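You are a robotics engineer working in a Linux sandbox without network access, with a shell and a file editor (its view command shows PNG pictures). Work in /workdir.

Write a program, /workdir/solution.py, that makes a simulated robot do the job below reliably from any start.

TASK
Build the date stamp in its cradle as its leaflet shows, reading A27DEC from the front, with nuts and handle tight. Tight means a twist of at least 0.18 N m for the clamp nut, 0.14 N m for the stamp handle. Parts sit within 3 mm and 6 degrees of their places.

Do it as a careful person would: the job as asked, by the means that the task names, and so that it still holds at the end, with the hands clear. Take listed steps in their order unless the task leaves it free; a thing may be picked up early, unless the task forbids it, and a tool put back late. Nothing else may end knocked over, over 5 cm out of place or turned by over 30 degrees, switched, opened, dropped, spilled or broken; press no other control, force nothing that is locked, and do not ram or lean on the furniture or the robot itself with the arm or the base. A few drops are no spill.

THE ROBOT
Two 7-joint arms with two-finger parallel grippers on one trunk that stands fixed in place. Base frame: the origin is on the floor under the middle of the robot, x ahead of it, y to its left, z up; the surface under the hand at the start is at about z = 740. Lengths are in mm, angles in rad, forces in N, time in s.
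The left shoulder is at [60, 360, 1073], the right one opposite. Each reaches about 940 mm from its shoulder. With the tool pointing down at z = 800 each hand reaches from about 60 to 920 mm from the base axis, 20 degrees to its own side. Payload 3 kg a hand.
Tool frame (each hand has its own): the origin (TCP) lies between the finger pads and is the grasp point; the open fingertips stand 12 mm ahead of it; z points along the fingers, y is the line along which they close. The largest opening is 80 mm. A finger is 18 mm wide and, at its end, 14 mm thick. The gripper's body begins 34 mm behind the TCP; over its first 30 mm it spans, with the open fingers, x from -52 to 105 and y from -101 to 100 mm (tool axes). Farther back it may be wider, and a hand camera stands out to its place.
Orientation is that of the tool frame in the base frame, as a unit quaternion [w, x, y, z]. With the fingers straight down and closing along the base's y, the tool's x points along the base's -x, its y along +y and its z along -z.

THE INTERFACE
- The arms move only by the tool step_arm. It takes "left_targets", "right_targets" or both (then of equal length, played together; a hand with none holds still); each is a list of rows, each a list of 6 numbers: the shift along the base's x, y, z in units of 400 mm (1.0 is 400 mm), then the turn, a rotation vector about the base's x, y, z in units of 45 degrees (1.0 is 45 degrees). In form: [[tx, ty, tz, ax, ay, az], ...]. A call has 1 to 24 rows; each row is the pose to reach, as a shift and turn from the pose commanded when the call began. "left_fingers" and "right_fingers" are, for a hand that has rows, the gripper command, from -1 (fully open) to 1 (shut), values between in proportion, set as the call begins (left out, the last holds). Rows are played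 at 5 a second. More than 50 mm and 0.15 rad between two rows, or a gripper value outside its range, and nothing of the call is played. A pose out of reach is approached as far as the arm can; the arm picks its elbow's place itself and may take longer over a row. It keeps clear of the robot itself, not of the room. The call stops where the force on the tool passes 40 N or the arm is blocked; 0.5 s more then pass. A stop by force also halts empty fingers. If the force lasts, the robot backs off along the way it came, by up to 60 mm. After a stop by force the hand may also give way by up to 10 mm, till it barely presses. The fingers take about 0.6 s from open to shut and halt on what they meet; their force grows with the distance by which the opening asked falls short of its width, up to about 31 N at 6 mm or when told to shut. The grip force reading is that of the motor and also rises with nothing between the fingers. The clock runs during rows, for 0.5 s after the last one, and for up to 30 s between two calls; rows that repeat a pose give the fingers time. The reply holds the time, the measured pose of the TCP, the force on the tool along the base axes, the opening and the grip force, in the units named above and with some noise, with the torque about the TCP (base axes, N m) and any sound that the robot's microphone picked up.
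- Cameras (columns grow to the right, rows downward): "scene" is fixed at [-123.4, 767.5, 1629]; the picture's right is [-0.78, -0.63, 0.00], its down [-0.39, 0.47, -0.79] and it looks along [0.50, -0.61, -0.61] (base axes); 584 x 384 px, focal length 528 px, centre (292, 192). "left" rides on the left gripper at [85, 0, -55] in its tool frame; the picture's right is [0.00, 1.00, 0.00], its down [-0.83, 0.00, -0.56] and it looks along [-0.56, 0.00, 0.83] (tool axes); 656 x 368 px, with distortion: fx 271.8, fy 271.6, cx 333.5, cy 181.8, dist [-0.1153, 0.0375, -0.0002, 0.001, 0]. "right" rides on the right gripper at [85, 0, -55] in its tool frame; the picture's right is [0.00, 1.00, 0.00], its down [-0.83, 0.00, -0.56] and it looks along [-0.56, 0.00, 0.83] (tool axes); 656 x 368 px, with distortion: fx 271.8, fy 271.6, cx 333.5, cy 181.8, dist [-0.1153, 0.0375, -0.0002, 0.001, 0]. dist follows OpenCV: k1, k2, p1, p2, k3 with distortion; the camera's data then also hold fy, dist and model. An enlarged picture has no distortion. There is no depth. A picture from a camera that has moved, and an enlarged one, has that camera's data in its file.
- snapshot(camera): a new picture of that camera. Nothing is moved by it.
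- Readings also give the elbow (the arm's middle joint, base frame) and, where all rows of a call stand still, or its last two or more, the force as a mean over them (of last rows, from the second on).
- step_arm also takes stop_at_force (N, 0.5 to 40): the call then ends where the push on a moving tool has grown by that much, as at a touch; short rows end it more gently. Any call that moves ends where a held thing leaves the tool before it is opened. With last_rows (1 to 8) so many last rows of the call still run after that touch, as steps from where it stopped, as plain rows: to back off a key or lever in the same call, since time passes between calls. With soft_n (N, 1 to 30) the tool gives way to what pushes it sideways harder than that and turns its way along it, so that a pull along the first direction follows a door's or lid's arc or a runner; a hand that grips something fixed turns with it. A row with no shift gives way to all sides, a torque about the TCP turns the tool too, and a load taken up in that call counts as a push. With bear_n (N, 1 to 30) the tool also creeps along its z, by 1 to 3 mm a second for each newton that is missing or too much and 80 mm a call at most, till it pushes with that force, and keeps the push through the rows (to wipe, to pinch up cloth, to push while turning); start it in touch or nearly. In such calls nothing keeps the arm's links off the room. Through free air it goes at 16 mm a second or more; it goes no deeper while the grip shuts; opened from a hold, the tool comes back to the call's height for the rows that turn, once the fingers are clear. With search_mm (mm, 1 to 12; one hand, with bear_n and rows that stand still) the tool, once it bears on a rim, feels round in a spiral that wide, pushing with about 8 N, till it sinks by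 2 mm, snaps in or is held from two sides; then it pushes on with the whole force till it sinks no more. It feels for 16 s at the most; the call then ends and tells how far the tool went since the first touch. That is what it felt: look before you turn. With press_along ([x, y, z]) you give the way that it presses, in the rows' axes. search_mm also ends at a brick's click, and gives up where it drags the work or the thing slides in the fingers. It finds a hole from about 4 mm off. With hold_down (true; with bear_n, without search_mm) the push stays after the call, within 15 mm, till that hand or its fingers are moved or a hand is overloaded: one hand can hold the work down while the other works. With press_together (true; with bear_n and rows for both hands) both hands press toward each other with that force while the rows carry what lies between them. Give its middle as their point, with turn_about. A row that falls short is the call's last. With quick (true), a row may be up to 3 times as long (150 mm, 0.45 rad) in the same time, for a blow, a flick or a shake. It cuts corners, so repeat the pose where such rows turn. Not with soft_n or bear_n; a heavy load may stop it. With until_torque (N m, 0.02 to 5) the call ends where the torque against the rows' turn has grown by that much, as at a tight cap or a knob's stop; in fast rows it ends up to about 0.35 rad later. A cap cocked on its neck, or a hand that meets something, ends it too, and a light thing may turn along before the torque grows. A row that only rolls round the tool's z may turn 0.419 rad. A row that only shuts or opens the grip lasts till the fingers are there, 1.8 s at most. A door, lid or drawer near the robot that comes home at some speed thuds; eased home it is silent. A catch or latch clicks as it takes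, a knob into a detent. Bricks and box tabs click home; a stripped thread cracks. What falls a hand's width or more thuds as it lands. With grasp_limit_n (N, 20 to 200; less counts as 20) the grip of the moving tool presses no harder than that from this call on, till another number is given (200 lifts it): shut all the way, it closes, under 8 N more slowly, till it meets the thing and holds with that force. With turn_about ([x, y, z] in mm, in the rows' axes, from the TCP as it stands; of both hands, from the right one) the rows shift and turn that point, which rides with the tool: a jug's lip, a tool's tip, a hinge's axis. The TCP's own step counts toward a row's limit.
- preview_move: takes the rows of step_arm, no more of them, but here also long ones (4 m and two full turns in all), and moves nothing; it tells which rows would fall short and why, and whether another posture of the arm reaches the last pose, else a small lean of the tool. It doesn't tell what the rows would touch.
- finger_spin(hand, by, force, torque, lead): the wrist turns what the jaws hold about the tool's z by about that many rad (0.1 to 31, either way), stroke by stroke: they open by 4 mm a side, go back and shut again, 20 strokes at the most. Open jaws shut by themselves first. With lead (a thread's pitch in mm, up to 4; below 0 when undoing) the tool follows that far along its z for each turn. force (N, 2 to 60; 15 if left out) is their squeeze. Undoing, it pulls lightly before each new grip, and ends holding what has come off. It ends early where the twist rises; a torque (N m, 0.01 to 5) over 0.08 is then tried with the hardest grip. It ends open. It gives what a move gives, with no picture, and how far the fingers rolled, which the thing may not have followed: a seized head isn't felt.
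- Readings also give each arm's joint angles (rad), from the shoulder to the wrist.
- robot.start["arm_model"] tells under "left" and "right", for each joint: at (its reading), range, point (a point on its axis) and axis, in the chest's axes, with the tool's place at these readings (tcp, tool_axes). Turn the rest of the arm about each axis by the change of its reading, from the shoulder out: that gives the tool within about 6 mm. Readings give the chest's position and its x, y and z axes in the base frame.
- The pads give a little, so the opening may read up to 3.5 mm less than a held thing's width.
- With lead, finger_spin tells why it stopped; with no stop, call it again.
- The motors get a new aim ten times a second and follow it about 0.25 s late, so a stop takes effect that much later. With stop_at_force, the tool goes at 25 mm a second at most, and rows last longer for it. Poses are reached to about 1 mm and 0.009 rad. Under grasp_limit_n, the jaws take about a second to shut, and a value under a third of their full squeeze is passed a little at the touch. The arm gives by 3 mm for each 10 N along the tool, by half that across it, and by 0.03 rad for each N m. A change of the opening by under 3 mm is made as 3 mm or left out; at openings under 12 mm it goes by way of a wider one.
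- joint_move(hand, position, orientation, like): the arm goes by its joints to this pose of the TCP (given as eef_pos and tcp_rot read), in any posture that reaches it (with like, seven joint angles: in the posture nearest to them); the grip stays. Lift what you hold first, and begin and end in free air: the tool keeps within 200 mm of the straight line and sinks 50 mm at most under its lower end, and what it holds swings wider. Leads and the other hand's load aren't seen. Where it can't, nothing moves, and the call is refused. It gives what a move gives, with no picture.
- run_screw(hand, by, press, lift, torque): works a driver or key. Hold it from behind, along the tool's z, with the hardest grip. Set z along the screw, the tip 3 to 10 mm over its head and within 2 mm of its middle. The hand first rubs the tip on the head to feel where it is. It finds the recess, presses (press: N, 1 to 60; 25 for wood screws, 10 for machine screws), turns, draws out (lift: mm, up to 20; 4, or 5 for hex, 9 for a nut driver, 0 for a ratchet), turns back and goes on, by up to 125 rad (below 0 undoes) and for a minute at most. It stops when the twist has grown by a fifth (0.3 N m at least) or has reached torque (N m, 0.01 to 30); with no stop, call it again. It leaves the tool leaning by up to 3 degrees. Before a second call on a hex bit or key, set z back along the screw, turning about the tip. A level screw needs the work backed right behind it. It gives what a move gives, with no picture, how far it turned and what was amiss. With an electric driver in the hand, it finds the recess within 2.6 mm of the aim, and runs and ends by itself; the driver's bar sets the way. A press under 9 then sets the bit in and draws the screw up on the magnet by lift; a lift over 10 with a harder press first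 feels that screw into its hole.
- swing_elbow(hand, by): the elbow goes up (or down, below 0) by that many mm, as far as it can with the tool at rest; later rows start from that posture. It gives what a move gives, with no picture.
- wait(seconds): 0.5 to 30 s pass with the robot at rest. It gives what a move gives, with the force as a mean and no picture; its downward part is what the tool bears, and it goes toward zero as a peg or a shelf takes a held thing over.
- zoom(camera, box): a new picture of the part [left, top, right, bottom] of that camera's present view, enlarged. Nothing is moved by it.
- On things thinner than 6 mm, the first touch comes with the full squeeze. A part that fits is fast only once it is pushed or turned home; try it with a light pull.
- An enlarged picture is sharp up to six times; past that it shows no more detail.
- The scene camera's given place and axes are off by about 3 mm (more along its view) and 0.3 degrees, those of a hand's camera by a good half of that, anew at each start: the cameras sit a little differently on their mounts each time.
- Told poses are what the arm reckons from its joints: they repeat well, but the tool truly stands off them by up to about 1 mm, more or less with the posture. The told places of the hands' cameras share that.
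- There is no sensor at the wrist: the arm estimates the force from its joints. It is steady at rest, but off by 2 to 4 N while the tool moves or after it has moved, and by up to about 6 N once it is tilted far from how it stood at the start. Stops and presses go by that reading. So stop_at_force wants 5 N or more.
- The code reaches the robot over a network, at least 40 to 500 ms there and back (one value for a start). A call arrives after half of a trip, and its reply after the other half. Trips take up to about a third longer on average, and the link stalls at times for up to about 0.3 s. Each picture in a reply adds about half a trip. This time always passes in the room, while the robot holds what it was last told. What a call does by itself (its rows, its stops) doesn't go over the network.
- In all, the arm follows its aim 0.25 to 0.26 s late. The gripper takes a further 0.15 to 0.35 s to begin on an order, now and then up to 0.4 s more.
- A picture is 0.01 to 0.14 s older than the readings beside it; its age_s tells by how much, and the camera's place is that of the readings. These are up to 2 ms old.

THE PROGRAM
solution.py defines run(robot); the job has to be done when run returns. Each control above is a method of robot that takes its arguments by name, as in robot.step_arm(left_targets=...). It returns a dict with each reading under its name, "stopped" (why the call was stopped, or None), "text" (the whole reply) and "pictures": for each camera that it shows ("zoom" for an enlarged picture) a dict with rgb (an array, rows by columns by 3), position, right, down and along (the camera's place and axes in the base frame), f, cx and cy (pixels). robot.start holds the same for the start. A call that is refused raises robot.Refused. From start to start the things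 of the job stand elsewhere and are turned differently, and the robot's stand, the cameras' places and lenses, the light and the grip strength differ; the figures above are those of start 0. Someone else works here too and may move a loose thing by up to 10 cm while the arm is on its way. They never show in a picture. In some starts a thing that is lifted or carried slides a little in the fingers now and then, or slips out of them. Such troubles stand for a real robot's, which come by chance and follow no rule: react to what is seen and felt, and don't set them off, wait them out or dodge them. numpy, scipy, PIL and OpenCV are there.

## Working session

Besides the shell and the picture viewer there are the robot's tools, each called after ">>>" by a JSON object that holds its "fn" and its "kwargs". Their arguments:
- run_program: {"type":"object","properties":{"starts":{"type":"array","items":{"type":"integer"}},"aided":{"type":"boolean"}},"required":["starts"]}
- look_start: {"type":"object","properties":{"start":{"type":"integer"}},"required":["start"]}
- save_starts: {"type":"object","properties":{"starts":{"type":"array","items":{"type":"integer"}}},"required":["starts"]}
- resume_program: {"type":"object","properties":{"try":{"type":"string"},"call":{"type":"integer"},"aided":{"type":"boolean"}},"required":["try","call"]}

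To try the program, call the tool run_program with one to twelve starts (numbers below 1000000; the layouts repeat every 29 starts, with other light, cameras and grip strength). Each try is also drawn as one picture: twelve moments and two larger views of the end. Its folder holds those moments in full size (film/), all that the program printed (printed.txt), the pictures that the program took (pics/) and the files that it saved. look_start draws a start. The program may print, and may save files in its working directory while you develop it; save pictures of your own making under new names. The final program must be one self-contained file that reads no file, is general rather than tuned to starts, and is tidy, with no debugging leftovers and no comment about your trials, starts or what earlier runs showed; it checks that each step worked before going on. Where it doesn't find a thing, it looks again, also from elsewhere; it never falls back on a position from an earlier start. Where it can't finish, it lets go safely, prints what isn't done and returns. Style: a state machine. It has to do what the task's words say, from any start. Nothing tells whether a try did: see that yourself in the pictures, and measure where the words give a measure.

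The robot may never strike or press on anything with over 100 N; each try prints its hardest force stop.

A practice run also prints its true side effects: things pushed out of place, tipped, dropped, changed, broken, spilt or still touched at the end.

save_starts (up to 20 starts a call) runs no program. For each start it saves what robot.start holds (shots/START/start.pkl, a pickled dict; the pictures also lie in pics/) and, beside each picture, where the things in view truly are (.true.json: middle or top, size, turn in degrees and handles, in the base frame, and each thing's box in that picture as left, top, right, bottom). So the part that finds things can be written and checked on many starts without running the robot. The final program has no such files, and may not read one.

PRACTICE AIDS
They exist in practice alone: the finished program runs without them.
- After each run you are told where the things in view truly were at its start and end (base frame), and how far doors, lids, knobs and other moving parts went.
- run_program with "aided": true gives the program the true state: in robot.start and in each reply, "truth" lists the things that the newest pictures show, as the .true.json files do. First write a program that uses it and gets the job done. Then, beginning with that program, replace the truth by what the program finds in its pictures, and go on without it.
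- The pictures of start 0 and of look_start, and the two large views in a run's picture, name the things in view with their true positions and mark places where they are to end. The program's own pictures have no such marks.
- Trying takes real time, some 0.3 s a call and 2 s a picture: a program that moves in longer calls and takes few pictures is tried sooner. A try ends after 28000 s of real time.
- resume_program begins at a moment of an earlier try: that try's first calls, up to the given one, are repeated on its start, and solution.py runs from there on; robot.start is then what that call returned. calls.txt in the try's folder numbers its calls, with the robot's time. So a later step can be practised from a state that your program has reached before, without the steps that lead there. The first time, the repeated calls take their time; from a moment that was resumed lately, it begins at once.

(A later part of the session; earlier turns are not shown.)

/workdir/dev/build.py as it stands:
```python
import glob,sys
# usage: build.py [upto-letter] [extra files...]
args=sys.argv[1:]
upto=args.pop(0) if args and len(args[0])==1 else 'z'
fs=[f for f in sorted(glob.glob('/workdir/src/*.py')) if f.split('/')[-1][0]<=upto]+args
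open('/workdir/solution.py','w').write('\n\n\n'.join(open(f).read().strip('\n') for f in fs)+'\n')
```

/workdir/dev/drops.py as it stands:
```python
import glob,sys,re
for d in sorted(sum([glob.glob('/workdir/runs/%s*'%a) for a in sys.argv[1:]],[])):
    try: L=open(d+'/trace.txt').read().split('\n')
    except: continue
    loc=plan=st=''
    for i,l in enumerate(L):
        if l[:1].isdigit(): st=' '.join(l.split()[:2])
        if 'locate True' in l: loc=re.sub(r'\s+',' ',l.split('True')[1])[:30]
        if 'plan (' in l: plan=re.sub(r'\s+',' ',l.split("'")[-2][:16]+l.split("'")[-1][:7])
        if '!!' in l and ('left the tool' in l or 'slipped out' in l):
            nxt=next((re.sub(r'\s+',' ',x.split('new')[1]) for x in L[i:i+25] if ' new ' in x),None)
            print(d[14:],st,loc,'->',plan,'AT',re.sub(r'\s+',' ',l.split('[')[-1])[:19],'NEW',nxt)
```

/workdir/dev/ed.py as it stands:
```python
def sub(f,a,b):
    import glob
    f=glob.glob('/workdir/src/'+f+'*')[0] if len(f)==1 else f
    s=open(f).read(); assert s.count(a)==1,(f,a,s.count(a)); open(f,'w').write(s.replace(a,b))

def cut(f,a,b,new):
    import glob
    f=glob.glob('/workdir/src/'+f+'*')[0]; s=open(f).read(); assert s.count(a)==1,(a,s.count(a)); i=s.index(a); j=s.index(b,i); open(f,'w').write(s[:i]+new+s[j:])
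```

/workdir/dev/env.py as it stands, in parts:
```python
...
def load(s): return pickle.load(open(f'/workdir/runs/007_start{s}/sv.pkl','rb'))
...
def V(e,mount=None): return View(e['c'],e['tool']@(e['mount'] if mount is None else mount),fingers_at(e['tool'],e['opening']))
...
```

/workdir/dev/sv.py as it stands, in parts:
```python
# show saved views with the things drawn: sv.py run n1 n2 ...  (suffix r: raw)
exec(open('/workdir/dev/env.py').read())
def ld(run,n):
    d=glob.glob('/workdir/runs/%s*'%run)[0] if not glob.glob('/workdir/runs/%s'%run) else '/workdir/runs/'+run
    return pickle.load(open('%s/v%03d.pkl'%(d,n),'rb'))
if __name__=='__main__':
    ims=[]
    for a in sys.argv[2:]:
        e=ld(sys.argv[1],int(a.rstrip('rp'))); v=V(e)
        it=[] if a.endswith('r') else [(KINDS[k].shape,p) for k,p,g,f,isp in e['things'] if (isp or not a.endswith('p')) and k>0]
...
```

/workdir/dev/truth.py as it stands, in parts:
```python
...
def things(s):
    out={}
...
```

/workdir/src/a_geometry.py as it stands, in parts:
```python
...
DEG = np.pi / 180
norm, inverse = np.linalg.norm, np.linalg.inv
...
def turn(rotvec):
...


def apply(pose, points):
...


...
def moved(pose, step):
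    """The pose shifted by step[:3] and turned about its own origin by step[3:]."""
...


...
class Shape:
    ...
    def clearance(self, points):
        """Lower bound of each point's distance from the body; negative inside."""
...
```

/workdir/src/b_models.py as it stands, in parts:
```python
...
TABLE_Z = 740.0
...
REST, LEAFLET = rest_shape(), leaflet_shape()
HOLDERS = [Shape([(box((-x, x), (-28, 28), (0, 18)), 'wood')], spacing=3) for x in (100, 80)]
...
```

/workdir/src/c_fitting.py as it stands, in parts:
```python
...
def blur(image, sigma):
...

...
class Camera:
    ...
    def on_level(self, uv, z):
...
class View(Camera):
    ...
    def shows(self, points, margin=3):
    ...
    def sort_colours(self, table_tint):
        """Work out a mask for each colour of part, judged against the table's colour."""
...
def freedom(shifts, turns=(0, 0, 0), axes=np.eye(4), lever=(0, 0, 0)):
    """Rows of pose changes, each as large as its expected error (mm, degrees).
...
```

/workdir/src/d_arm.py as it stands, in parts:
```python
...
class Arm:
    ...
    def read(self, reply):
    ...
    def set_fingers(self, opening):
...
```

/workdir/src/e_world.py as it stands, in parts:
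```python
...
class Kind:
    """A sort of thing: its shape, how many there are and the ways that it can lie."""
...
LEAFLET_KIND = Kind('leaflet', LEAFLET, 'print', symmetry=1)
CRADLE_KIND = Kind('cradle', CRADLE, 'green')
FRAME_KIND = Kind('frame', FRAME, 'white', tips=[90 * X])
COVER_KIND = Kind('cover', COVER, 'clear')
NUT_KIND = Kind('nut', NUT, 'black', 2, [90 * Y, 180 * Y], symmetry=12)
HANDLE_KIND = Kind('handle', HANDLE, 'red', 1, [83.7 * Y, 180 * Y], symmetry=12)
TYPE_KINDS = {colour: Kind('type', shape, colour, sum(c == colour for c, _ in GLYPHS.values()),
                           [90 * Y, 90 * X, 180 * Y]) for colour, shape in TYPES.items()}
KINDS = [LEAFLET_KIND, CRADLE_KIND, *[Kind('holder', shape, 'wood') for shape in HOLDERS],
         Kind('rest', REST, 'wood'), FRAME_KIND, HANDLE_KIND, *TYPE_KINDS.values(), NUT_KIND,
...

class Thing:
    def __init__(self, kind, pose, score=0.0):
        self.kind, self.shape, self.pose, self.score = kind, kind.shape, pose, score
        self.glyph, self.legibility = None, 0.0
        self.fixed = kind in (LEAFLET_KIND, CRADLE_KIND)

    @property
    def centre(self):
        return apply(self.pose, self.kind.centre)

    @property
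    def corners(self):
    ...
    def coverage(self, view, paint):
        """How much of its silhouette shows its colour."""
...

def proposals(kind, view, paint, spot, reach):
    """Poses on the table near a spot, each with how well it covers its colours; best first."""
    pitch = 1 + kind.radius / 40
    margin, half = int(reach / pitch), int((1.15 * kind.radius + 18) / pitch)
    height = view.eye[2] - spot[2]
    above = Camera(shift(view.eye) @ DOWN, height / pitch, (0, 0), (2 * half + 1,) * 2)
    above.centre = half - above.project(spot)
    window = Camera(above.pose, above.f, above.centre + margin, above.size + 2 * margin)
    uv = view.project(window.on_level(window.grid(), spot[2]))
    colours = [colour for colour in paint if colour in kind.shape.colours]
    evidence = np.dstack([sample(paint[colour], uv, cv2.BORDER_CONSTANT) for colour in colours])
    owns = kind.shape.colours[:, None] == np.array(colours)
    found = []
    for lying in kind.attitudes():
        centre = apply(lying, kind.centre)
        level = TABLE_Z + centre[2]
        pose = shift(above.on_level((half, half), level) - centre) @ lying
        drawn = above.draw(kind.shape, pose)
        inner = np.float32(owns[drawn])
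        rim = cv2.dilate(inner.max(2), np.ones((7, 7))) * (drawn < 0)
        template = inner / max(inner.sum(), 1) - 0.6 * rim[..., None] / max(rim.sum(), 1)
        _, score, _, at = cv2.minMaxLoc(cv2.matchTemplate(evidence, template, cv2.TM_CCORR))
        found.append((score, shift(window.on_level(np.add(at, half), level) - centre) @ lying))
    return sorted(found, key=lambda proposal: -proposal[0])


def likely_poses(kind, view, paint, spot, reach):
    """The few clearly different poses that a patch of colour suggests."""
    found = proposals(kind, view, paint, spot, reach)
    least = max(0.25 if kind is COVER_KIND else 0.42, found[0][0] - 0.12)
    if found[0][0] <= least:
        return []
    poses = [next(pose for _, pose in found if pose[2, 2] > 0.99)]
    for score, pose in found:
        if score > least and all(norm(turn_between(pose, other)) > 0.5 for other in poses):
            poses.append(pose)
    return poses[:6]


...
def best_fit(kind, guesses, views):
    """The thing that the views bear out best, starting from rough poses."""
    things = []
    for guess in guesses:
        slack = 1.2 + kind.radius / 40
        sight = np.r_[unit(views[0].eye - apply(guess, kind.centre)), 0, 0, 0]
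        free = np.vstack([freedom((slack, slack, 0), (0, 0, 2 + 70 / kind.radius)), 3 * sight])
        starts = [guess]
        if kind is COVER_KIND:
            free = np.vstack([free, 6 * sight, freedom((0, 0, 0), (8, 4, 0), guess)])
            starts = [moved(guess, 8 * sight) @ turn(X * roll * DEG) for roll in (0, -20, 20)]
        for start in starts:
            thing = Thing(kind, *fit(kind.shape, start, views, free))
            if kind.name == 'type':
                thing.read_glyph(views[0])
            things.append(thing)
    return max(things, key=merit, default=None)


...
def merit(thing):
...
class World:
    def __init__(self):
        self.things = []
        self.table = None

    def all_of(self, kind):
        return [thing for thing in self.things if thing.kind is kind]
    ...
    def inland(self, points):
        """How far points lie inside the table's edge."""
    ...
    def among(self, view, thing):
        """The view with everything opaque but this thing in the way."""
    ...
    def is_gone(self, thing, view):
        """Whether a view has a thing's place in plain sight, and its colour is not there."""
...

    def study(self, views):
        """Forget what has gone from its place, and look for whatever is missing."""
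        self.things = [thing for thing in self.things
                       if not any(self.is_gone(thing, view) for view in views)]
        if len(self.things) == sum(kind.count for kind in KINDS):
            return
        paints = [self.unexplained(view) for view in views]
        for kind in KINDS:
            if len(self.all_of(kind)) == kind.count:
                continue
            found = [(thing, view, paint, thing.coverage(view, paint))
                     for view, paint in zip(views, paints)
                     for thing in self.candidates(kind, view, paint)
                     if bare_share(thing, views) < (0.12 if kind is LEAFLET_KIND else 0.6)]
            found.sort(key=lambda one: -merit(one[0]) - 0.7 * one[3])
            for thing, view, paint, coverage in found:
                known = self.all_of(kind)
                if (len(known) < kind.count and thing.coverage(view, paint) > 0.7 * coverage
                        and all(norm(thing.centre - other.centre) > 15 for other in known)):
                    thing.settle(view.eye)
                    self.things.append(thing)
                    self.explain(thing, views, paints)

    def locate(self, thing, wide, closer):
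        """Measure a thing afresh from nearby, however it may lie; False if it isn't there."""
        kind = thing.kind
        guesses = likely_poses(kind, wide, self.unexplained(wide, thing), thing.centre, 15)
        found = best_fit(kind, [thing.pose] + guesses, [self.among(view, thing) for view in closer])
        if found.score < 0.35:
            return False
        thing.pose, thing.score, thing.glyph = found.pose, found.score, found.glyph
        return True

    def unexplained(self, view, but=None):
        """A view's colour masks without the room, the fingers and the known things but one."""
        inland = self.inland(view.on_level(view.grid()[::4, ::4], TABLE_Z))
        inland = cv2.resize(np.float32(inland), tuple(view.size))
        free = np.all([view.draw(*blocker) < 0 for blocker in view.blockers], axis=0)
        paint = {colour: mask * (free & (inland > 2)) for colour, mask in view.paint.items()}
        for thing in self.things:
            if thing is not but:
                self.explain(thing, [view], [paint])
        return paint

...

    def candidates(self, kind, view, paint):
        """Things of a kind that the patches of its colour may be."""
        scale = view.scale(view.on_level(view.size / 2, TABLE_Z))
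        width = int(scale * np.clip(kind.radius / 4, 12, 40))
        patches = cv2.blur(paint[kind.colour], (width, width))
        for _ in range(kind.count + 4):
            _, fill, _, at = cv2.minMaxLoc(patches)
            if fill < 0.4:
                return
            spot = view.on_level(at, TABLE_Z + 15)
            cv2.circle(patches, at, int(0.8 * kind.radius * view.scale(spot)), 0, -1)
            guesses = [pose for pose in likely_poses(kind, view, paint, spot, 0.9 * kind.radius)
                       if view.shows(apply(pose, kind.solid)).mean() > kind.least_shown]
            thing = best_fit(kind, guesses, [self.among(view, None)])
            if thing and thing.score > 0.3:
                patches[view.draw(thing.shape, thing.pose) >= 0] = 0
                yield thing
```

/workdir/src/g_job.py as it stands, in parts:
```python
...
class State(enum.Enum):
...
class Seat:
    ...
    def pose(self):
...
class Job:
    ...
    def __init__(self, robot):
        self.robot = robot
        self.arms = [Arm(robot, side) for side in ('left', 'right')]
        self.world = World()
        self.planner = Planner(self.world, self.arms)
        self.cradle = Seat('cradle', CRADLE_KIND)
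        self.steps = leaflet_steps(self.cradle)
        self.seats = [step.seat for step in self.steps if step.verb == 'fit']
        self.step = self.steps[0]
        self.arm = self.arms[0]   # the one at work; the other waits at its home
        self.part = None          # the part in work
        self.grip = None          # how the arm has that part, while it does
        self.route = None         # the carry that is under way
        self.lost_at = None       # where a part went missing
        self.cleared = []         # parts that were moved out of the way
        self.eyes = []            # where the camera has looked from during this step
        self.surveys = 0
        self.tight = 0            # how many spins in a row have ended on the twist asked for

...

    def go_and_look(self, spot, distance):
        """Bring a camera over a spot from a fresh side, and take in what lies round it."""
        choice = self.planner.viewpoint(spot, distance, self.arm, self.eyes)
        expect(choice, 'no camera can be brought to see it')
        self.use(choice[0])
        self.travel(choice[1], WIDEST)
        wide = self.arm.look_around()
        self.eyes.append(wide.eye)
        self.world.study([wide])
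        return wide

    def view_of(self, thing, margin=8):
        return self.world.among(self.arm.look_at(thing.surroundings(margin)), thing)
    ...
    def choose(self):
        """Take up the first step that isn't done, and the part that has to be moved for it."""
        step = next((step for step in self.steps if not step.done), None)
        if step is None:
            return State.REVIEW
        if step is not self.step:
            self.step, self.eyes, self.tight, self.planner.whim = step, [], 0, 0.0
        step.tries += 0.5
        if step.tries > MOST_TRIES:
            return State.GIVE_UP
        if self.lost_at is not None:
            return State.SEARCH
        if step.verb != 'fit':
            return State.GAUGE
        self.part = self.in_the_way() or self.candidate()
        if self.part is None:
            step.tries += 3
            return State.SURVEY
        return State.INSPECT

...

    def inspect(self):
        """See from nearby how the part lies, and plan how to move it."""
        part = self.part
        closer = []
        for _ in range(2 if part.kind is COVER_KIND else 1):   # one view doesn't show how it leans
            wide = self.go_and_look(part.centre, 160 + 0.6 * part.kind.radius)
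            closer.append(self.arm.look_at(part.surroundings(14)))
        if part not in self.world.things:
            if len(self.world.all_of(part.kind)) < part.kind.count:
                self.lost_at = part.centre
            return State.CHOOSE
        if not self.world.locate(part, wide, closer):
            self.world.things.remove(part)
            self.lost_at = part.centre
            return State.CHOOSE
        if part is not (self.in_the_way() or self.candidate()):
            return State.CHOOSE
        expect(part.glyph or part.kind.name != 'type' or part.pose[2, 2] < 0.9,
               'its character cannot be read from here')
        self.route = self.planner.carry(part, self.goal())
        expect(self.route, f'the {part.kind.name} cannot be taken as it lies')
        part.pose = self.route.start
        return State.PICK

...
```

View /workdir/dev/m.png

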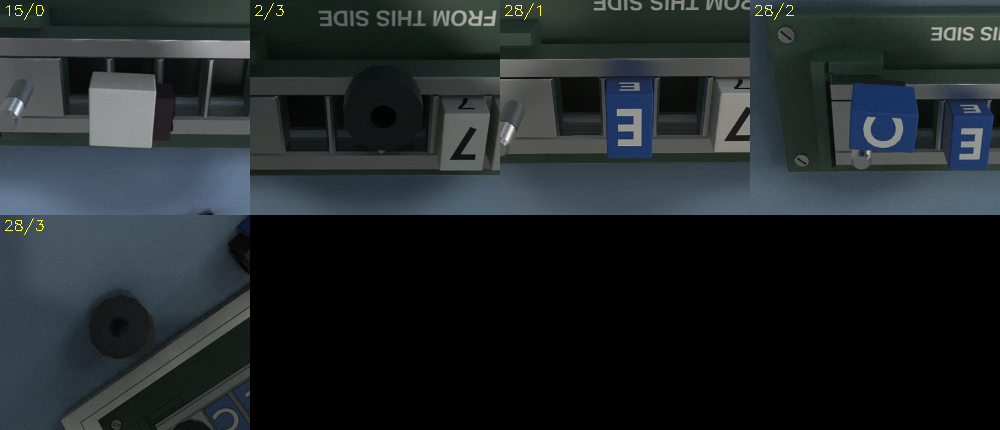

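```bash
cd /workdir && cp -r src /tmp/src_before_hunt && cat > /tmp/e.py <<'EOF'
exec(open('dev/ed.py').read())
sub('e', "2, [90 * Y, 180 * Y], symmetry=12)", "2, [50 * Y, 90 * Y, 180 * Y], symmetry=12)")
cut('e', "KINDS = [LEAFLET_KIND", "\n\nclass Thing", '''PART_KINDS = [FRAME_KIND, HANDLE_KIND, *TYPE_KINDS.values(), NUT_KIND, COVER_KIND]
KINDS = [LEAFLET_KIND, CRADLE_KIND, *[Kind('holder', shape, 'wood') for shape in HOLDERS],
         Kind('rest', REST, 'wood'), *PART_KINDS]
''')
sub('e', "        self.fixed = kind in (LEAFLET_KIND, CRADLE_KIND)\n", "        self.fixed = kind in (LEAFLET_KIND, CRADLE_KIND)\n        self.may_lean = kind is COVER_KIND\n")
sub('e', '''def proposals(kind, view, paint, spot, reach):
    """Poses on the table near a spot, each''', '''def proposals(kind, view, paint, spot, reach, floor):
    """Poses on a floor near a spot, each''')
sub('e', "level = TABLE_Z + centre[2]", "level = floor + centre[2]")
sub('e', "def likely_poses(kind, view, paint, spot, reach):", "def likely_poses(kind, view, paint, spot, reach, floor=TABLE_Z):")
sub('e', "found = proposals(kind, view, paint, spot, reach)", "found = proposals(kind, view, paint, spot, reach, floor)")
sub('e', '''            starts = [moved(guess, 8 * sight) @ turn(X * roll * DEG) for roll in (0, -20, 20)]
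''', '''            starts = [moved(guess, 8 * sight) @ turn(X * roll * DEG) for roll in (0, -20, 20)]
        elif len(views) > 1:
            lever = -guess[:3, :3] @ kind.centre
            free = np.vstack([free, 4 * sight, freedom((0, 0, 0), (7, 7, 4), lever=lever)])
''')
sub('e', "        self.table = None\n", "        self.table = None\n        self.mirages = []   # places at which a nearer look did not bear a find out\n")
cut('e', "    def study(self, views):", "        if len(self.things) == sum(", '''    def forget_gone(self, views):
        self.things = [thing for thing in self.things
                       if not any(self.is_gone(thing, view) for view in views)]

    def study(self, views):
        """Forget what has gone from its place, and look on the table for whatever is missing."""
        self.forget_gone(views)
''')
cut('e', "    def locate(self, thing, wide, closer):", "\n    def unexplained", '''    def hunt(self, views):
        """Look for missing parts in views of one place; they may lie or lean on other things."""
        self.forget_gone(views)
        frame = next(iter(self.all_of(FRAME_KIND)), None)
        paints = [self.unexplained(view, frame) for view in views]
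        clear = [self.among(view, None) for view in views]
        for kind in PART_KINDS:
            if len(self.all_of(kind)) == kind.count:
                continue
            found = [best_fit(kind, [thing.pose], clear[k:] + clear[:k])
                     for k, (view, paint) in enumerate(zip(views, paints))
                     for floor in TABLE_Z + np.arange(0, 61, 12)
                     for thing in self.candidates(kind, view, paint, floor)]
            found = [thing for thing in found if self.has_room(thing)]
            worths = [self.credit(thing, clear, paints) for thing in found]
            if max(worths, default=0) > 0.8:
                self.things.append(found[np.argmax(worths)])
                self.things[-1].may_lean = True

    def has_room(self, thing):
        points = apply(thing.pose, np.vstack([thing.shape.points, thing.kind.centre]))
        return all(other.shape.clearance(apply(inverse(other.pose), points)).min() > -4.5
                   and norm(other.centre - thing.centre) > 12 * (other.kind is thing.kind)
                   for other in self.things)

    def credit(self, thing, views, paints):
        """How far a find is to be believed, by its edges and its colour in the views that show it."""
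        shares = [thing.coverage(view, paint) for view, paint in zip(views, paints)
                  if view.shows(thing.corners).mean() > 0.4]
        doubts = sum(norm(thing.centre - place) < 12 for place in self.mirages)
        return merit(thing) + 0.5 * np.mean(shares or [0]) - 0.15 * doubts

    def locate(self, thing, wide, closer):
        """Measure a thing afresh from nearby, however it may lie; False if it isn't there."""
        kind, floor = thing.kind, thing.corners[:, 2].min()
        guesses = likely_poses(kind, wide, self.unexplained(wide, thing), thing.centre, 15,
                               floor if floor > TABLE_Z + 10 and kind is not COVER_KIND else TABLE_Z)
        found = best_fit(kind, [thing.pose] + guesses, [self.among(view, thing) for view in closer])
        if found.score < 0.35:
            self.mirages.append(thing.centre)
            return False
        thing.pose, thing.score, thing.glyph = found.pose, found.score, found.glyph
        return True
''')
cut('e', "    def candidates(self, kind, view, paint):", "            thing = best_fit(kind, guesses, [self.among(view, None)])", '''    def bears(self, spot, reach):
        """Whether the table or some thing is near enough under a spot to hold a part there."""
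        return spot[2] < TABLE_Z + reach or any(
            thing.shape.clearance(apply(inverse(thing.pose), spot[None]))[0] < reach
            for thing in self.things)

    def candidates(self, kind, view, paint, floor=TABLE_Z):
        """Things of a kind, lying at some height, that the patches of its colour may be."""
        scale = view.scale(view.on_level(view.size / 2, TABLE_Z))
        width = int(scale * np.clip(kind.radius / 4, 12, 40))
        patches = cv2.blur(paint[kind.colour], (width, width))
        for _ in range(kind.count + 4):
            _, fill, _, at = cv2.minMaxLoc(patches)
            if fill < 0.4:
                return
            spot = view.on_level(at, floor + 15)
            cv2.circle(patches, at, int(0.8 * kind.radius * view.scale(spot)), 0, -1)
            if not self.bears(spot, 22):
                continue
            guesses = [pose for pose in likely_poses(kind, view, paint, spot, 0.9 * kind.radius, floor)
                       if view.shows(apply(pose, kind.solid)).mean() > kind.least_shown]
''')
EOF
python3 /tmp/e.py; python3 dev/build.py dev/dbg.py; cat > dev/h1.py <<'EOF'
__name__='x'
exec(open('dev/sv.py').read())
def wd(run,n):
    e=ld(run,n); w=World(); w.table=e['table']; w.things=[]
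    for k,p,g,f,isp in e['things']:
        t=Thing(KINDS[k],p); t.glyph=g; t.fixed=f; w.things.append(t)
    return w
def W(run,n): e=ld(run,n); return V(e).sort_colours(e['tint'])
def trial(run,w,ns,c,name):
    t0=time.time(); n0=list(w.things); log=[]; cr=w.credit
    def credit(t,*a): r=cr(t,*a); log.append((r,t)); return r
    w.credit=credit; w.hunt([W(run,n) for n in ns[:3]]); new=[t for t in w.things if t not in n0]
    txt=''
    for t in new:
        txt+=' %s err %s tilt %d z %d sc %.2f cr %.2f'%(t.kind.name,c is not None and round(norm(t.centre-c),1),np.arccos(t.pose[2,2])/DEG,t.centre[2],t.score,max(r for r,x in log if x is t))
        if len(ns)>3 and norm(t.centre-c)<20: ok=w.locate(t,W(run,ns[5]),[V(ld(run,ns[4])),V(ld(run,ns[6]))]); txt+=' -> %s %.1f tilt %d %.2f %s'%(ok,norm(t.centre-c),np.arccos(min(1,t.pose[2,2]))/DEG,t.score,t.glyph)
    print(run[9:],name,txt,'| false %.2f'%max([r for r,x in log if all(norm(x.centre-t.centre)>15 for t in new)],default=0),'%.0fs'%(time.time()-t0),flush=True)
    return new
for run in sys.argv[1:]:
    if run=='16': trial('031_start16',wd('031_start16',129),[129,132,136],np.array([735,47,812.]),'nut'); continue
    run='032_start'+run; got=[]
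    for i,e in enumerate(pickle.load(open('runs/'+run+'/drops.pkl','rb'))):
        w=wd(run,e['n'][0])
        for t in got:
            o=next((x for x in w.things if x.kind is t.kind and x.pose[2,3]==600),None)
            if o: w.things[w.things.index(o)]=t
        got+=trial(run,w,e['n'],e.get('centre'),'%d %s'%(i,e['glyph'] or KINDS[e['kind']].name))
EOF
(OMP_NUM_THREADS=1 timeout 570 python3 dev/h1.py 16 15 28 > /tmp/a.txt 2>&1 & OMP_NUM_THREADS=1 timeout 570 python3 dev/h1.py 0 2 > /tmp/b.txt 2>&1; wait); cat /tmp/a.txt /tmp/b.txt
```

```text
16 nut  nut err 4.5 tilt 0 z 807 sc 0.70 cr 1.14 | false 0.75 41s
15 0 2  type err 1.5 tilt 92 z 784 sc 0.60 cr 1.26 -> True 1.9 tilt 90 0.82 None | false 1.02 55s
15 1 7  type err 2.7 tilt 90 z 748 sc 0.59 cr 1.06 -> True 1.7 tilt 90 0.82 7 | false 0.89 56s
15 2 D  type err 1.9 tilt 90 z 748 sc 0.60 cr 1.21 -> True 2.0 tilt 90 0.66 None | false 0.65 15s
15 3 E  type err 2.0 tilt 92 z 752 sc 0.56 cr 1.18 -> True 1.3 tilt 90 0.67 E | false 0.56 11s
28 0 D  type err 2.7 tilt 91 z 749 sc 0.66 cr 1.21 -> True 2.4 tilt 90 0.72 D | false 0.00 5s
28 1 E  type err 4.0 tilt 5 z 781 sc 0.65 cr 1.27 -> True 2.0 tilt 7 0.72 E | false 0.68 17s
28 2 C  type err 2.4 tilt 1 z 794 sc 0.69 cr 1.31 -> True 1.8 tilt 0 0.75 C | false 0.92 27s
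28 3 nut  nut err 2.0 tilt 48 z 752 sc 0.63 cr 1.06 -> True 2.0 tilt 49 0.66 None | false 0.00 7s
28 4 nut  nut err False tilt 1 z 745 sc 0.63 cr 0.99 | false 0.74 11s
28 5 handle  handle err False tilt 82 z 754 sc 0.74 cr 1.18 | false 0.00 2s
28 6 cover  | false 0.40 7s
0 0 7  type err 1.2 tilt 92 z 748 sc 0.64 cr 1.12 -> True 1.1 tilt 89 0.73 None type err 46.9 tilt 90 z 748 sc 0.65 cr 1.30 | false 0.92 40s
0 1 D  type err 2.2 tilt 89 z 753 sc 0.66 cr 1.12 -> True 0.4 tilt 90 0.69 None | false 1.10 9s
0 2 E  type err 0.8 tilt 89 z 747 sc 0.66 cr 1.14 -> True 1.0 tilt 90 0.67 E | false 1.11 10s
2 0 D  type err 1.5 tilt 90 z 748 sc 0.68 cr 0.85 -> True 1.4 tilt 89 0.71 None | false 0.00 3s
2 1 E  type err 1.2 tilt 179 z 757 sc 0.72 cr 1.13 -> True 0.8 tilt 179 0.73 None | false 0.00 5s
2 2 C  type err 1.5 tilt 92 z 749 sc 0.71 cr 1.36 -> True 1.4 tilt 92 0.65 C | false 0.00 5s
2 3 nut  nut err 1.5 tilt 1 z 786 sc 0.68 cr 1.21 -> True 1.0 tilt 0 0.70 None | false 0.86 35s
2 4 nut  nut err 3.7 tilt 3 z 750 sc 0.60 cr 0.80 -> True 1.9 tilt 89 0.70 None | false 0.64 10s
2 5 handle  handle err False tilt 84 z 755 sc 0.71 cr 1.04 type err False tilt 176 z 756 sc 0.55 cr 0.97 | false 0.00 8s
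2 6 cover  | false 0.77 13s
```

```bash
cd /workdir && cat > /tmp/t.py <<'EOF'
import sys; sys.argv=sys.argv[:1]
exec(open('dev/h1.py').read())
ims=[]
for r in ('2','28'):
    e=pickle.load(open('runs/032_start%s/drops.pkl'%r,'rb'))[6]
    v=W('032_start'+r,e['n'][0]); ims.append(np.hstack([np.uint8(np.clip(v.rgb[...,::-1]*1.3,0,255)),cv2.cvtColor(np.uint8(v.paint['clear']*127+127),cv2.COLOR_GRAY2BGR)]))
cv2.imwrite('dev/m.png',cv2.resize(np.vstack(ims),None,fx=.8,fy=.8,interpolation=cv2.INTER_AREA))
EOF
python3 /tmp/t.py
```

```text
(no output)
```

View /workdir/dev/m.png

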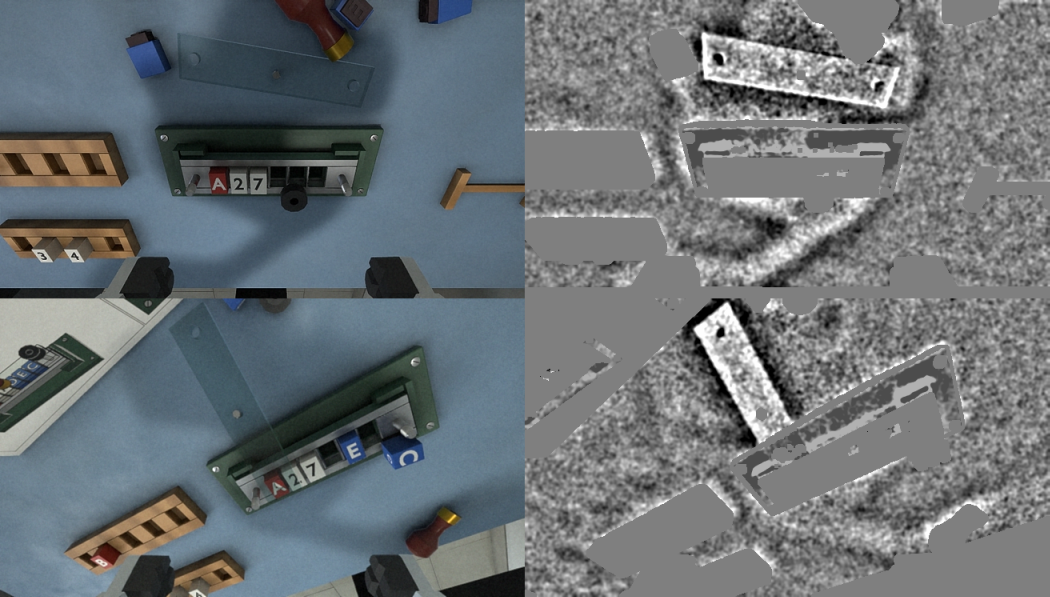

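```bash
cd /workdir && cat > /tmp/e.py <<'EOF'
exec(open('dev/ed.py').read())
sub('e', '''for roll in (0, -20, 20)]
''', '''for roll in (0, -20, 20)]
            starts += [moved(guess, 16 * sight) @ turn(Y * pitch * DEG) for pitch in (-12, 12)]
''')
sub('e', "if max(worths, default=0) > 0.8:", "if max(worths, default=0) > (0.65 if kind is COVER_KIND else 0.78):")
sub('e', "        if found.score < 0.35:\n", "        if found.score < (0.5 if thing.may_lean and kind is not COVER_KIND else 0.35):\n")
sub('g', '''        self.eyes.append(wide.eye)
        self.world.study([wide])
        return wide
''', '''        self.eyes.append(wide.eye)
        if study:
            self.world.study([wide])
        return wide
''')
sub('g', "def go_and_look(self, spot, distance):", "def go_and_look(self, spot, distance, study=True):")
cut('g', "        if self.part is None:\n            step.tries += 3", "\n    def inspect", '''        if self.part:
            return State.INSPECT
        step.tries += 0.5
        if self.hiding_places:
            self.lost_at = self.hiding_places.pop(0)
            return State.SEARCH
        self.world.things = [thing for thing in self.world.things
                             if thing.fixed or thing.kind is not step.seat.kind]
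        self.hiding_places = [thing.centre for thing in self.world.things
                              if thing.kind.colour in ('green', 'wood')]
        return State.SURVEY

    def search(self):
        """Look from three sides at the place where a part went missing."""
        spot, self.lost_at = np.r_[self.lost_at[:2], TABLE_Z + 10], None
        self.world.hunt([self.go_and_look(spot, 280, study=False) for _ in range(3)])
        return State.CHOOSE
''')
sub('g', "        self.cleared = [] ", "        self.hiding_places = []   # where else to look for it\n        self.cleared = [] ")
sub('g', "            self.step, self.eyes, self.tight, self.planner.whim = step, [], 0, 0.0\n", "            self.step, self.eyes, self.hiding_places = step, [], []\n            self.tight, self.planner.whim = 0, 0.0\n")
sub('g', "for _ in range(2 if part.kind is COVER_KIND else 1):   # one view doesn't show how it leans", "for _ in range(2 if part.may_lean else 1):")
sub('g', "        part.pose = self.route.start\n        return State.PICK", "        part.pose, part.may_lean = self.route.start, True   # should it have to be seen again\n        return State.PICK")
EOF
python3 /tmp/e.py; python3 dev/build.py dev/dbg.py; cat > /tmp/t.py <<'EOF'
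import sys; sys.argv=sys.argv[:1]
exec(open('dev/h1.py').read())
for r in ('2','28'):
    run='032_start'+r; e=pickle.load(open('runs/%s/drops.pkl'%run,'rb'))[6]
    trial(run,wd(run,e['n'][0]),e['n'],None,'cover')
EOF
python3 /tmp/t.py
```

```text
2 cover  cover err False tilt 0 z 750 sc 0.51 cr 0.77 | false 0.59 12s
28 cover  cover err False tilt 18 z 778 sc 0.55 cr 0.80 | false 0.62 7s
```

```bash
cd /workdir && cat > dev/inject.py <<'EOF'
_R=[None]; _DR={}
_bj=Arm.by_joints
def _drop(self,tool,like):
    r=_bj(self,tool,like); j=_J[0]
    if _R[0] is None: _R[0]=np.random.default_rng(int(abs(self.robot.start['left_eef_pos'][0])*10))
    if not r and j and j.grip and j.arm is self:
        key=j.step.seat.name; p={'type':.3,'nut':.8,'handle':.6,'cover':.4,'frame':.3}[j.part.kind.name]
        if key not in _DR: _DR[key]=_R[0].random()<p
        if _DR[key] and _R[0].random()<.4 and j.world.inland(self.tool[:3,3])>110:
            _DR[key]=False; self.set_fingers(self.opening+8); self.set_fingers(0); return 'INJECTED: the held thing left the tool'
    return r
Arm.by_joints=_drop
_print=print
def print(*a,**k):
    if k or 'INJECTED' not in str(a[0]): _print(*a,**k)
EOF
python3 dev/build.py dev/dbg.py dev/inject.py
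```

```text
(no output)
```

>>> {"fn": "run_program", "kwargs": {"starts": [6,9,10,11,12,13]}}

```text
start 6: the program ran to its end; ended at 2168 s after 991 calls; force stops 1, the hardest at 40 N; side effects: none; picture: runs/033_start6/film.png
truly, at the start (base frame, mm): type frame middle [564.0, -411.0, 762.0], turned -166.0 degrees; letter a type middle [813.0, 234.0, 756.0], turned -171.0 degrees; figure two type middle [711.0, 1.0, 756.0], turned 10.0 degrees; figure seven type middle [544.0, 26.0, 756.0], turned 60.0 degrees; letter d type middle [648.0, 397.0, 756.0], turned 125.0 degrees; letter e type middle [748.0, 187.0, 756.0], turned 27.0 degrees; letter c type middle [474.0, -9.0, 756.0], turned -55.0 degrees; clear cover middle [569.0, -256.0, 760.0], turned 88.0 degrees; clamp nut middle [656.0, -194.0, 749.0], turned -67.0 degrees; clamp nut middle [625.0, -302.0, 749.0], turned -157.0 degrees; stamp handle middle [702.0, -366.0, 755.0], turned 96.0 degrees; figure four type middle [520.0, 220.0, 762.0], turned -90.0 degrees; figure three type middle [520.0, 260.0, 762.0], turned -90.0 degrees; figure holder middle [520.0, 240.0, 749.0], turned -90.0 degrees; letter holder middle [640.0, 240.0, 749.0], turned -90.0 degrees; letter b type middle [640.0, 280.0, 762.0], turned -90.0 degrees
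truly, at the end (base frame, mm): type frame middle [635.0, -25.0, 782.0], turned -90.0 degrees; letter a type middle [635.0, 24.0, 772.0], turned -90.0 degrees; figure two type middle [635.0, 5.0, 772.0], turned -90.0 degrees; figure seven type middle [635.0, -15.0, 772.0], turned -90.0 degrees; letter d type middle [635.0, -35.0, 772.0], turned -90.0 degrees; letter e type middle [635.0, -54.0, 772.0], turned -90.0 degrees; letter c type middle [635.0, -74.0, 772.0], turned -90.0 degrees; clear cover middle [635.0, -25.0, 796.0], turned 90.0 degrees; clamp nut middle [635.0, -98.0, 805.0], turned 97.0 degrees; clamp nut middle [635.0, 48.0, 805.0], turned -136.0 degrees; stamp handle middle [635.0, -25.0, 832.0], turned 167.0 degrees; figure three type middle [520.0, 260.0, 762.0], turned -90.0 degrees; figure four type middle [520.0, 220.0, 762.0], turned -90.0 degrees; figure holder middle [520.0, 240.0, 749.0], turned -90.0 degrees; cover rest middle [556.0, -298.0, 746.0], turned -94.0 degrees; letter b type middle [640.0, 280.0, 762.0], turned -90.0 degrees
fit the type frame: stopped in row 5 (right hand): the held thing left the tool; the commanded pose is now the measured one
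fit the type frame: it did not go home
fit the clear cover: the fingers met something
The stamp is built.

start 9: the program ran to its end; ended at 2861 s after 1249 calls; force stops 0; side effects: none; picture: runs/033_start9/film.png
truly, at the start (base frame, mm): type frame middle [456.0, -366.0, 762.0], turned -77.0 degrees; letter a type middle [472.0, 349.0, 756.0], turned -125.0 degrees; figure two type middle [654.0, 52.0, 756.0], turned 84.0 degrees; figure seven type middle [698.0, 270.0, 756.0], turned -23.0 degrees; letter d type middle [447.0, 138.0, 756.0], turned 13.0 degrees; letter e type middle [727.0, 40.0, 756.0], turned 180.0 degrees; letter c type middle [716.0, 93.0, 756.0], turned -7.0 degrees; clear cover middle [490.0, -151.0, 748.0], turned -109.0 degrees; clamp nut middle [709.0, -229.0, 749.0], turned -153.0 degrees; clamp nut middle [720.0, -294.0, 749.0], turned -86.0 degrees; stamp handle middle [823.0, -392.0, 755.0], turned -67.0 degrees; cover rest middle [600.0, -345.0, 746.0], turned -90.0 degrees; figure four type middle [520.0, 170.0, 762.0], turned -90.0 degrees; figure three type middle [520.0, 210.0, 762.0], turned -90.0 degrees; letter b type middle [640.0, 230.0, 762.0], turned -90.0 degrees; figure holder middle [520.0, 190.0, 749.0], turned -90.0 degrees
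truly, at the end (base frame, mm): type frame middle [635.0, -75.0, 782.0], turned -90.0 degrees; letter a type middle [635.0, -27.0, 772.0], turned -89.0 degrees; figure two type middle [635.0, -46.0, 772.0], turned -89.0 degrees; figure seven type middle [635.0, -66.0, 772.0], turned -90.0 degrees; letter d type middle [635.0, -85.0, 772.0], turned -90.0 degrees; letter e type middle [635.0, -105.0, 772.0], turned -90.0 degrees; letter c type middle [635.0, -124.0, 772.0], turned -90.0 degrees; clear cover middle [635.0, -76.0, 796.0], turned -90.0 degrees; clamp nut middle [635.0, -148.0, 805.0], turned 71.0 degrees; clamp nut middle [635.0, -2.0, 805.0], turned -30.0 degrees; stamp handle middle [635.0, -76.0, 832.0], turned -20.0 degrees; figure three type middle [520.0, 210.0, 762.0], turned -90.0 degrees; figure four type middle [520.0, 170.0, 762.0], turned -90.0 degrees; figure holder middle [520.0, 190.0, 749.0], turned -90.0 degrees; cover rest middle [600.0, -345.0, 746.0], turned -90.0 degrees; spray bottle middle [200.0, 660.0, 885.0], turned 90.0 degrees
fit the type 2: stopped (right hand): the held thing left the tool; the commanded pose is now the measured one
fit the clear cover: the fingers met something
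The stamp is built.

start 10: the program ran to its end; ended at 2287 s after 1117 calls; force stops 0; side effects: none; picture: runs/033_start10/film.png
truly, at the start (base frame, mm): type frame middle [500.0, -299.0, 762.0], turned 96.0 degrees; letter a type middle [761.0, 97.0, 756.0], turned 102.0 degrees; figure two type middle [576.0, 106.0, 756.0], turned 16.0 degrees; figure seven type middle [765.0, 185.0, 756.0], turned -42.0 degrees; letter d type middle [511.0, 326.0, 756.0], turned 43.0 degrees; letter e type middle [428.0, -236.0, 756.0], turned 113.0 degrees; letter c type middle [497.0, 63.0, 756.0], turned -61.0 degrees; clear cover middle [600.0, -102.0, 760.0], turned -122.0 degrees; clamp nut middle [745.0, -176.0, 749.0], turned -94.0 degrees; clamp nut middle [690.0, -316.0, 749.0], turned -78.0 degrees; stamp handle middle [739.0, -507.0, 755.0], turned -38.0 degrees; figure four type middle [520.0, 170.0, 762.0], turned -90.0 degrees; figure three type middle [520.0, 210.0, 762.0], turned -90.0 degrees; figure holder middle [520.0, 190.0, 749.0], turned -90.0 degrees; cover rest middle [600.0, -345.0, 746.0], turned -90.0 degrees; letter b type middle [640.0, 230.0, 762.0], turned -90.0 degrees
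truly, at the end (base frame, mm): type frame middle [635.0, -75.0, 782.0], turned 90.0 degrees; letter a type middle [634.0, -26.0, 772.0], turned -90.0 degrees; figure two type middle [635.0, -46.0, 772.0], turned -90.0 degrees; figure seven type middle [635.0, -65.0, 772.0], turned -90.0 degrees; letter d type middle [635.0, -85.0, 772.0], turned -90.0 degrees; letter e type middle [635.0, -105.0, 772.0], turned -90.0 degrees; letter c type middle [635.0, -124.0, 772.0], turned -90.0 degrees; clear cover middle [635.0, -76.0, 796.0], turned -90.0 degrees; clamp nut middle [635.0, -148.0, 805.0], turned 163.0 degrees; clamp nut middle [635.0, -2.0, 805.0], turned 10.0 degrees; stamp handle middle [635.0, -76.0, 832.0], turned -63.0 degrees; spray bottle trigger middle [200.0, 623.0, 975.0], turned to -0.0 degrees (shut 0.0, open 20.0); figure three type middle [520.0, 210.0, 762.0], turned -90.0 degrees; figure four type middle [520.0, 170.0, 762.0], turned -90.0 degrees; cover rest middle [600.0, -345.0, 746.0], turned -90.0 degrees; figure holder middle [520.0, 190.0, 749.0], turned -90.0 degrees
truly, parts that move: spray bottle trigger turns from 0 (shut) to 20 (open) degrees: -0 at the start, -0 to -0 on the way, -0 at the end
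fit the type A: stopped (right hand): the held thing left the tool; the commanded pose is now the measured one
fit the right clamp nut: the nut is not as it was last seen
The stamp is built.

start 11: the program ran to its end; ended at 2283 s after 1040 calls; force stops 0; side effects: none; picture: runs/033_start11/film.png
truly, at the start (base frame, mm): type frame middle [575.0, -463.0, 762.0], turned -153.0 degrees; letter a type middle [575.0, 70.0, 756.0], turned -75.0 degrees; figure two type middle [758.0, 347.0, 756.0], turned 18.0 degrees; figure seven type middle [793.0, 57.0, 756.0], turned 43.0 degrees; letter d type middle [606.0, 24.0, 756.0], turned 75.0 degrees; letter e type middle [493.0, 268.0, 756.0], turned -109.0 degrees; letter c type middle [572.0, -56.0, 756.0], turned -130.0 degrees; clear cover middle [522.0, -221.0, 752.0], turned 168.0 degrees; clamp nut middle [668.0, -240.0, 749.0], turned -10.0 degrees; clamp nut middle [797.0, -380.0, 749.0], turned -105.0 degrees; stamp handle middle [873.0, -339.0, 755.0], turned 126.0 degrees; figure four type middle [570.0, 220.0, 762.0], turned -90.0 degrees; figure three type middle [570.0, 260.0, 762.0], turned -90.0 degrees; figure holder middle [570.0, 240.0, 749.0], turned -90.0 degrees; letter b type middle [690.0, 280.0, 762.0], turned -90.0 degrees; letter holder middle [690.0, 240.0, 749.0], turned -90.0 degrees
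truly, at the end (base frame, mm): type frame middle [685.0, -25.0, 782.0], turned -90.0 degrees; letter a type middle [685.0, 24.0, 772.0], turned -90.0 degrees; figure two type middle [685.0, 4.0, 772.0], turned -90.0 degrees; figure seven type middle [685.0, -15.0, 772.0], turned -90.0 degrees; letter d type middle [685.0, -35.0, 772.0], turned -90.0 degrees; letter e type middle [685.0, -54.0, 772.0], turned -90.0 degrees; letter c type middle [686.0, -74.0, 772.0], turned -90.0 degrees; clear cover middle [685.0, -25.0, 796.0], turned -90.0 degrees; clamp nut middle [685.0, -98.0, 805.0], turned -94.0 degrees; clamp nut middle [685.0, 48.0, 805.0], turned 130.0 degrees; stamp handle middle [685.0, -25.0, 833.0], turned -160.0 degrees; figure three type middle [570.0, 260.0, 762.0], turned -90.0 degrees; figure four type middle [570.0, 220.0, 762.0], turned -90.0 degrees; figure holder middle [570.0, 240.0, 749.0], turned -90.0 degrees; cover rest middle [565.0, -229.0, 746.0], turned -107.0 degrees; spray bottle middle [250.0, 710.0, 885.0], turned 90.0 degrees
fit the left clamp nut: the nut is not as it was last seen
The stamp is built.

start 12: the program ran to its end; ended at 1221 s after 661 calls; force stops 0; side effects: none; picture: runs/033_start12/film.png
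truly, at the start (base frame, mm): type frame middle [479.0, -228.0, 762.0], turned -121.0 degrees; letter a type middle [726.0, 250.0, 756.0], turned -80.0 degrees; figure two type middle [481.0, 44.0, 756.0], turned -49.0 degrees; figure seven type middle [710.0, 9.0, 756.0], turned -162.0 degrees; letter d type middle [536.0, 87.0, 756.0], turned 47.0 degrees; letter e type middle [694.0, 331.0, 756.0], turned 173.0 degrees; letter c type middle [582.0, 226.0, 756.0], turned 112.0 degrees; clear cover middle [484.0, -76.0, 748.0], turned -171.0 degrees; clamp nut middle [626.0, -201.0, 749.0], turned -78.0 degrees; clamp nut middle [698.0, -264.0, 749.0], turned -112.0 degrees; stamp handle middle [595.0, -394.0, 776.0], turned -114.0 degrees; figure four type middle [520.0, 220.0, 762.0], turned -90.0 degrees; figure three type middle [520.0, 260.0, 762.0], turned -90.0 degrees; figure holder middle [520.0, 240.0, 749.0], turned -90.0 degrees; letter b type middle [640.0, 280.0, 762.0], turned -90.0 degrees; letter holder middle [640.0, 240.0, 749.0], turned -90.0 degrees
truly, at the end (base frame, mm): type frame middle [636.0, -25.0, 782.0], turned -90.0 degrees; letter a type middle [636.0, 24.0, 772.0], turned -90.0 degrees; figure two type middle [636.0, 5.0, 772.0], turned -90.0 degrees; figure seven type middle [636.0, -15.0, 772.0], turned -90.0 degrees; letter d type middle [636.0, -34.0, 772.0], turned -90.0 degrees; letter e type middle [636.0, -54.0, 772.0], turned -90.0 degrees; letter c type middle [636.0, -73.0, 772.0], turned -90.0 degrees; clear cover middle [562.0, 0.0, 758.0], turned -102.0 degrees; clamp nut middle [626.0, -201.0, 749.0], turned -78.0 degrees; clamp nut middle [698.0, -264.0, 749.0], turned -112.0 degrees; stamp handle middle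 [595.0, -394.0, 776.0], turned -114.0 degrees; figure three type middle [520.0, 260.0, 762.0], turned -90.0 degrees; figure four type middle [520.0, 220.0, 762.0], turned -90.0 degrees; figure holder middle [520.0, 240.0, 749.0], turned -90.0 degrees; cover rest middle [600.0, -295.0, 746.0], turned -90.0 degrees; letter b type middle [640.0, 280.0, 762.0], turned -90.0 degrees
fit the clear cover: the cover is not as it was last seen
fit the clear cover: the cover cannot be taken as it lies
fit the clear cover: the cover cannot be taken as it lies
fit the clear cover: the cover cannot be taken as it lies
fit the clear cover: the cover cannot be taken as it lies
fit the clear cover: the cover cannot be taken as it lies
fit the clear cover: the cover is not as it was last seen
Not done: fit the clear cover, fit the right clamp nut, run down the right clamp nut, fit the left clamp nut, run down the left clamp nut, tighten the left clamp nut, fit the stamp handle, run down the stamp handle, tighten the stamp handle.

start 13: the program ran to its end; ended at 1481 s after 842 calls; force stops 0; side effects: none; picture: runs/033_start13/film.png
truly, at the start (base frame, mm): type frame middle [550.0, -121.0, 762.0], turned -97.0 degrees; letter a type middle [819.0, 91.0, 756.0], turned 164.0 degrees; figure two type middle [786.0, 209.0, 756.0], turned 112.0 degrees; figure seven type middle [520.0, 39.0, 756.0], turned -103.0 degrees; letter d type middle [489.0, -83.0, 756.0], turned -175.0 degrees; letter e type middle [815.0, -33.0, 756.0], turned -41.0 degrees; letter c type middle [558.0, 78.0, 756.0], turned -65.0 degrees; clear cover middle [684.0, -260.0, 760.0], turned 79.0 degrees; clamp nut middle [749.0, -269.0, 749.0], turned -74.0 degrees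; clamp nut middle [770.0, -339.0, 749.0], turned -28.0 degrees; stamp handle middle [696.0, -468.0, 776.0], turned -116.0 degrees; figure four type middle [570.0, 170.0, 762.0], turned -90.0 degrees; figure three type middle [570.0, 210.0, 762.0], turned -90.0 degrees; letter holder middle [690.0, 190.0, 749.0], turned -90.0 degrees; figure holder middle [570.0, 190.0, 749.0], turned -90.0 degrees; letter b type middle [690.0, 230.0, 762.0], turned -90.0 degrees
truly, at the end (base frame, mm): type frame middle [685.0, -75.0, 782.0], turned -90.0 degrees; letter a type middle [686.0, -26.0, 772.0], turned -90.0 degrees; figure two type middle [686.0, -46.0, 772.0], turned -90.0 degrees; figure seven type middle [686.0, -65.0, 772.0], turned -90.0 degrees; letter d type middle [685.0, -85.0, 772.0], turned -90.0 degrees; letter e type middle [612.0, -229.0, 756.0], turned 45.0 degrees; letter c type middle [558.0, 78.0, 756.0], turned -65.0 degrees; clear cover middle [553.0, -324.0, 748.0], turned 90.0 degrees; clamp nut middle [749.0, -269.0, 749.0], turned -74.0 degrees; clamp nut middle [770.0, -339.0, 749.0], turned -28.0 degrees; stamp handle middle [696.0, -468.0, 776.0], turned -116.0 degrees; spray bottle middle [250.0, 660.0, 885.0], turned 90.0 degrees; figure three type middle [570.0, 210.0, 762.0], turned -90.0 degrees; figure four type middle [570.0, 170.0, 762.0], turned -90.0 degrees; figure holder middle [570.0, 190.0, 749.0], turned -90.0 degrees; cover rest middle [650.0, -345.0, 746.0], turned -90.0 degrees
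fit the type A: stopped in row 3 (right hand): the held thing left the tool; the commanded pose is now the measured one
Not done: fit the type D, fit the type E, fit the type C, fit the clear cover, fit the right clamp nut, run down the right clamp nut, fit the left clamp nut, run down the left clamp nut, tighten the left clamp nut, fit the stamp handle, run down the stamp handle, tighten the stamp handle.
```

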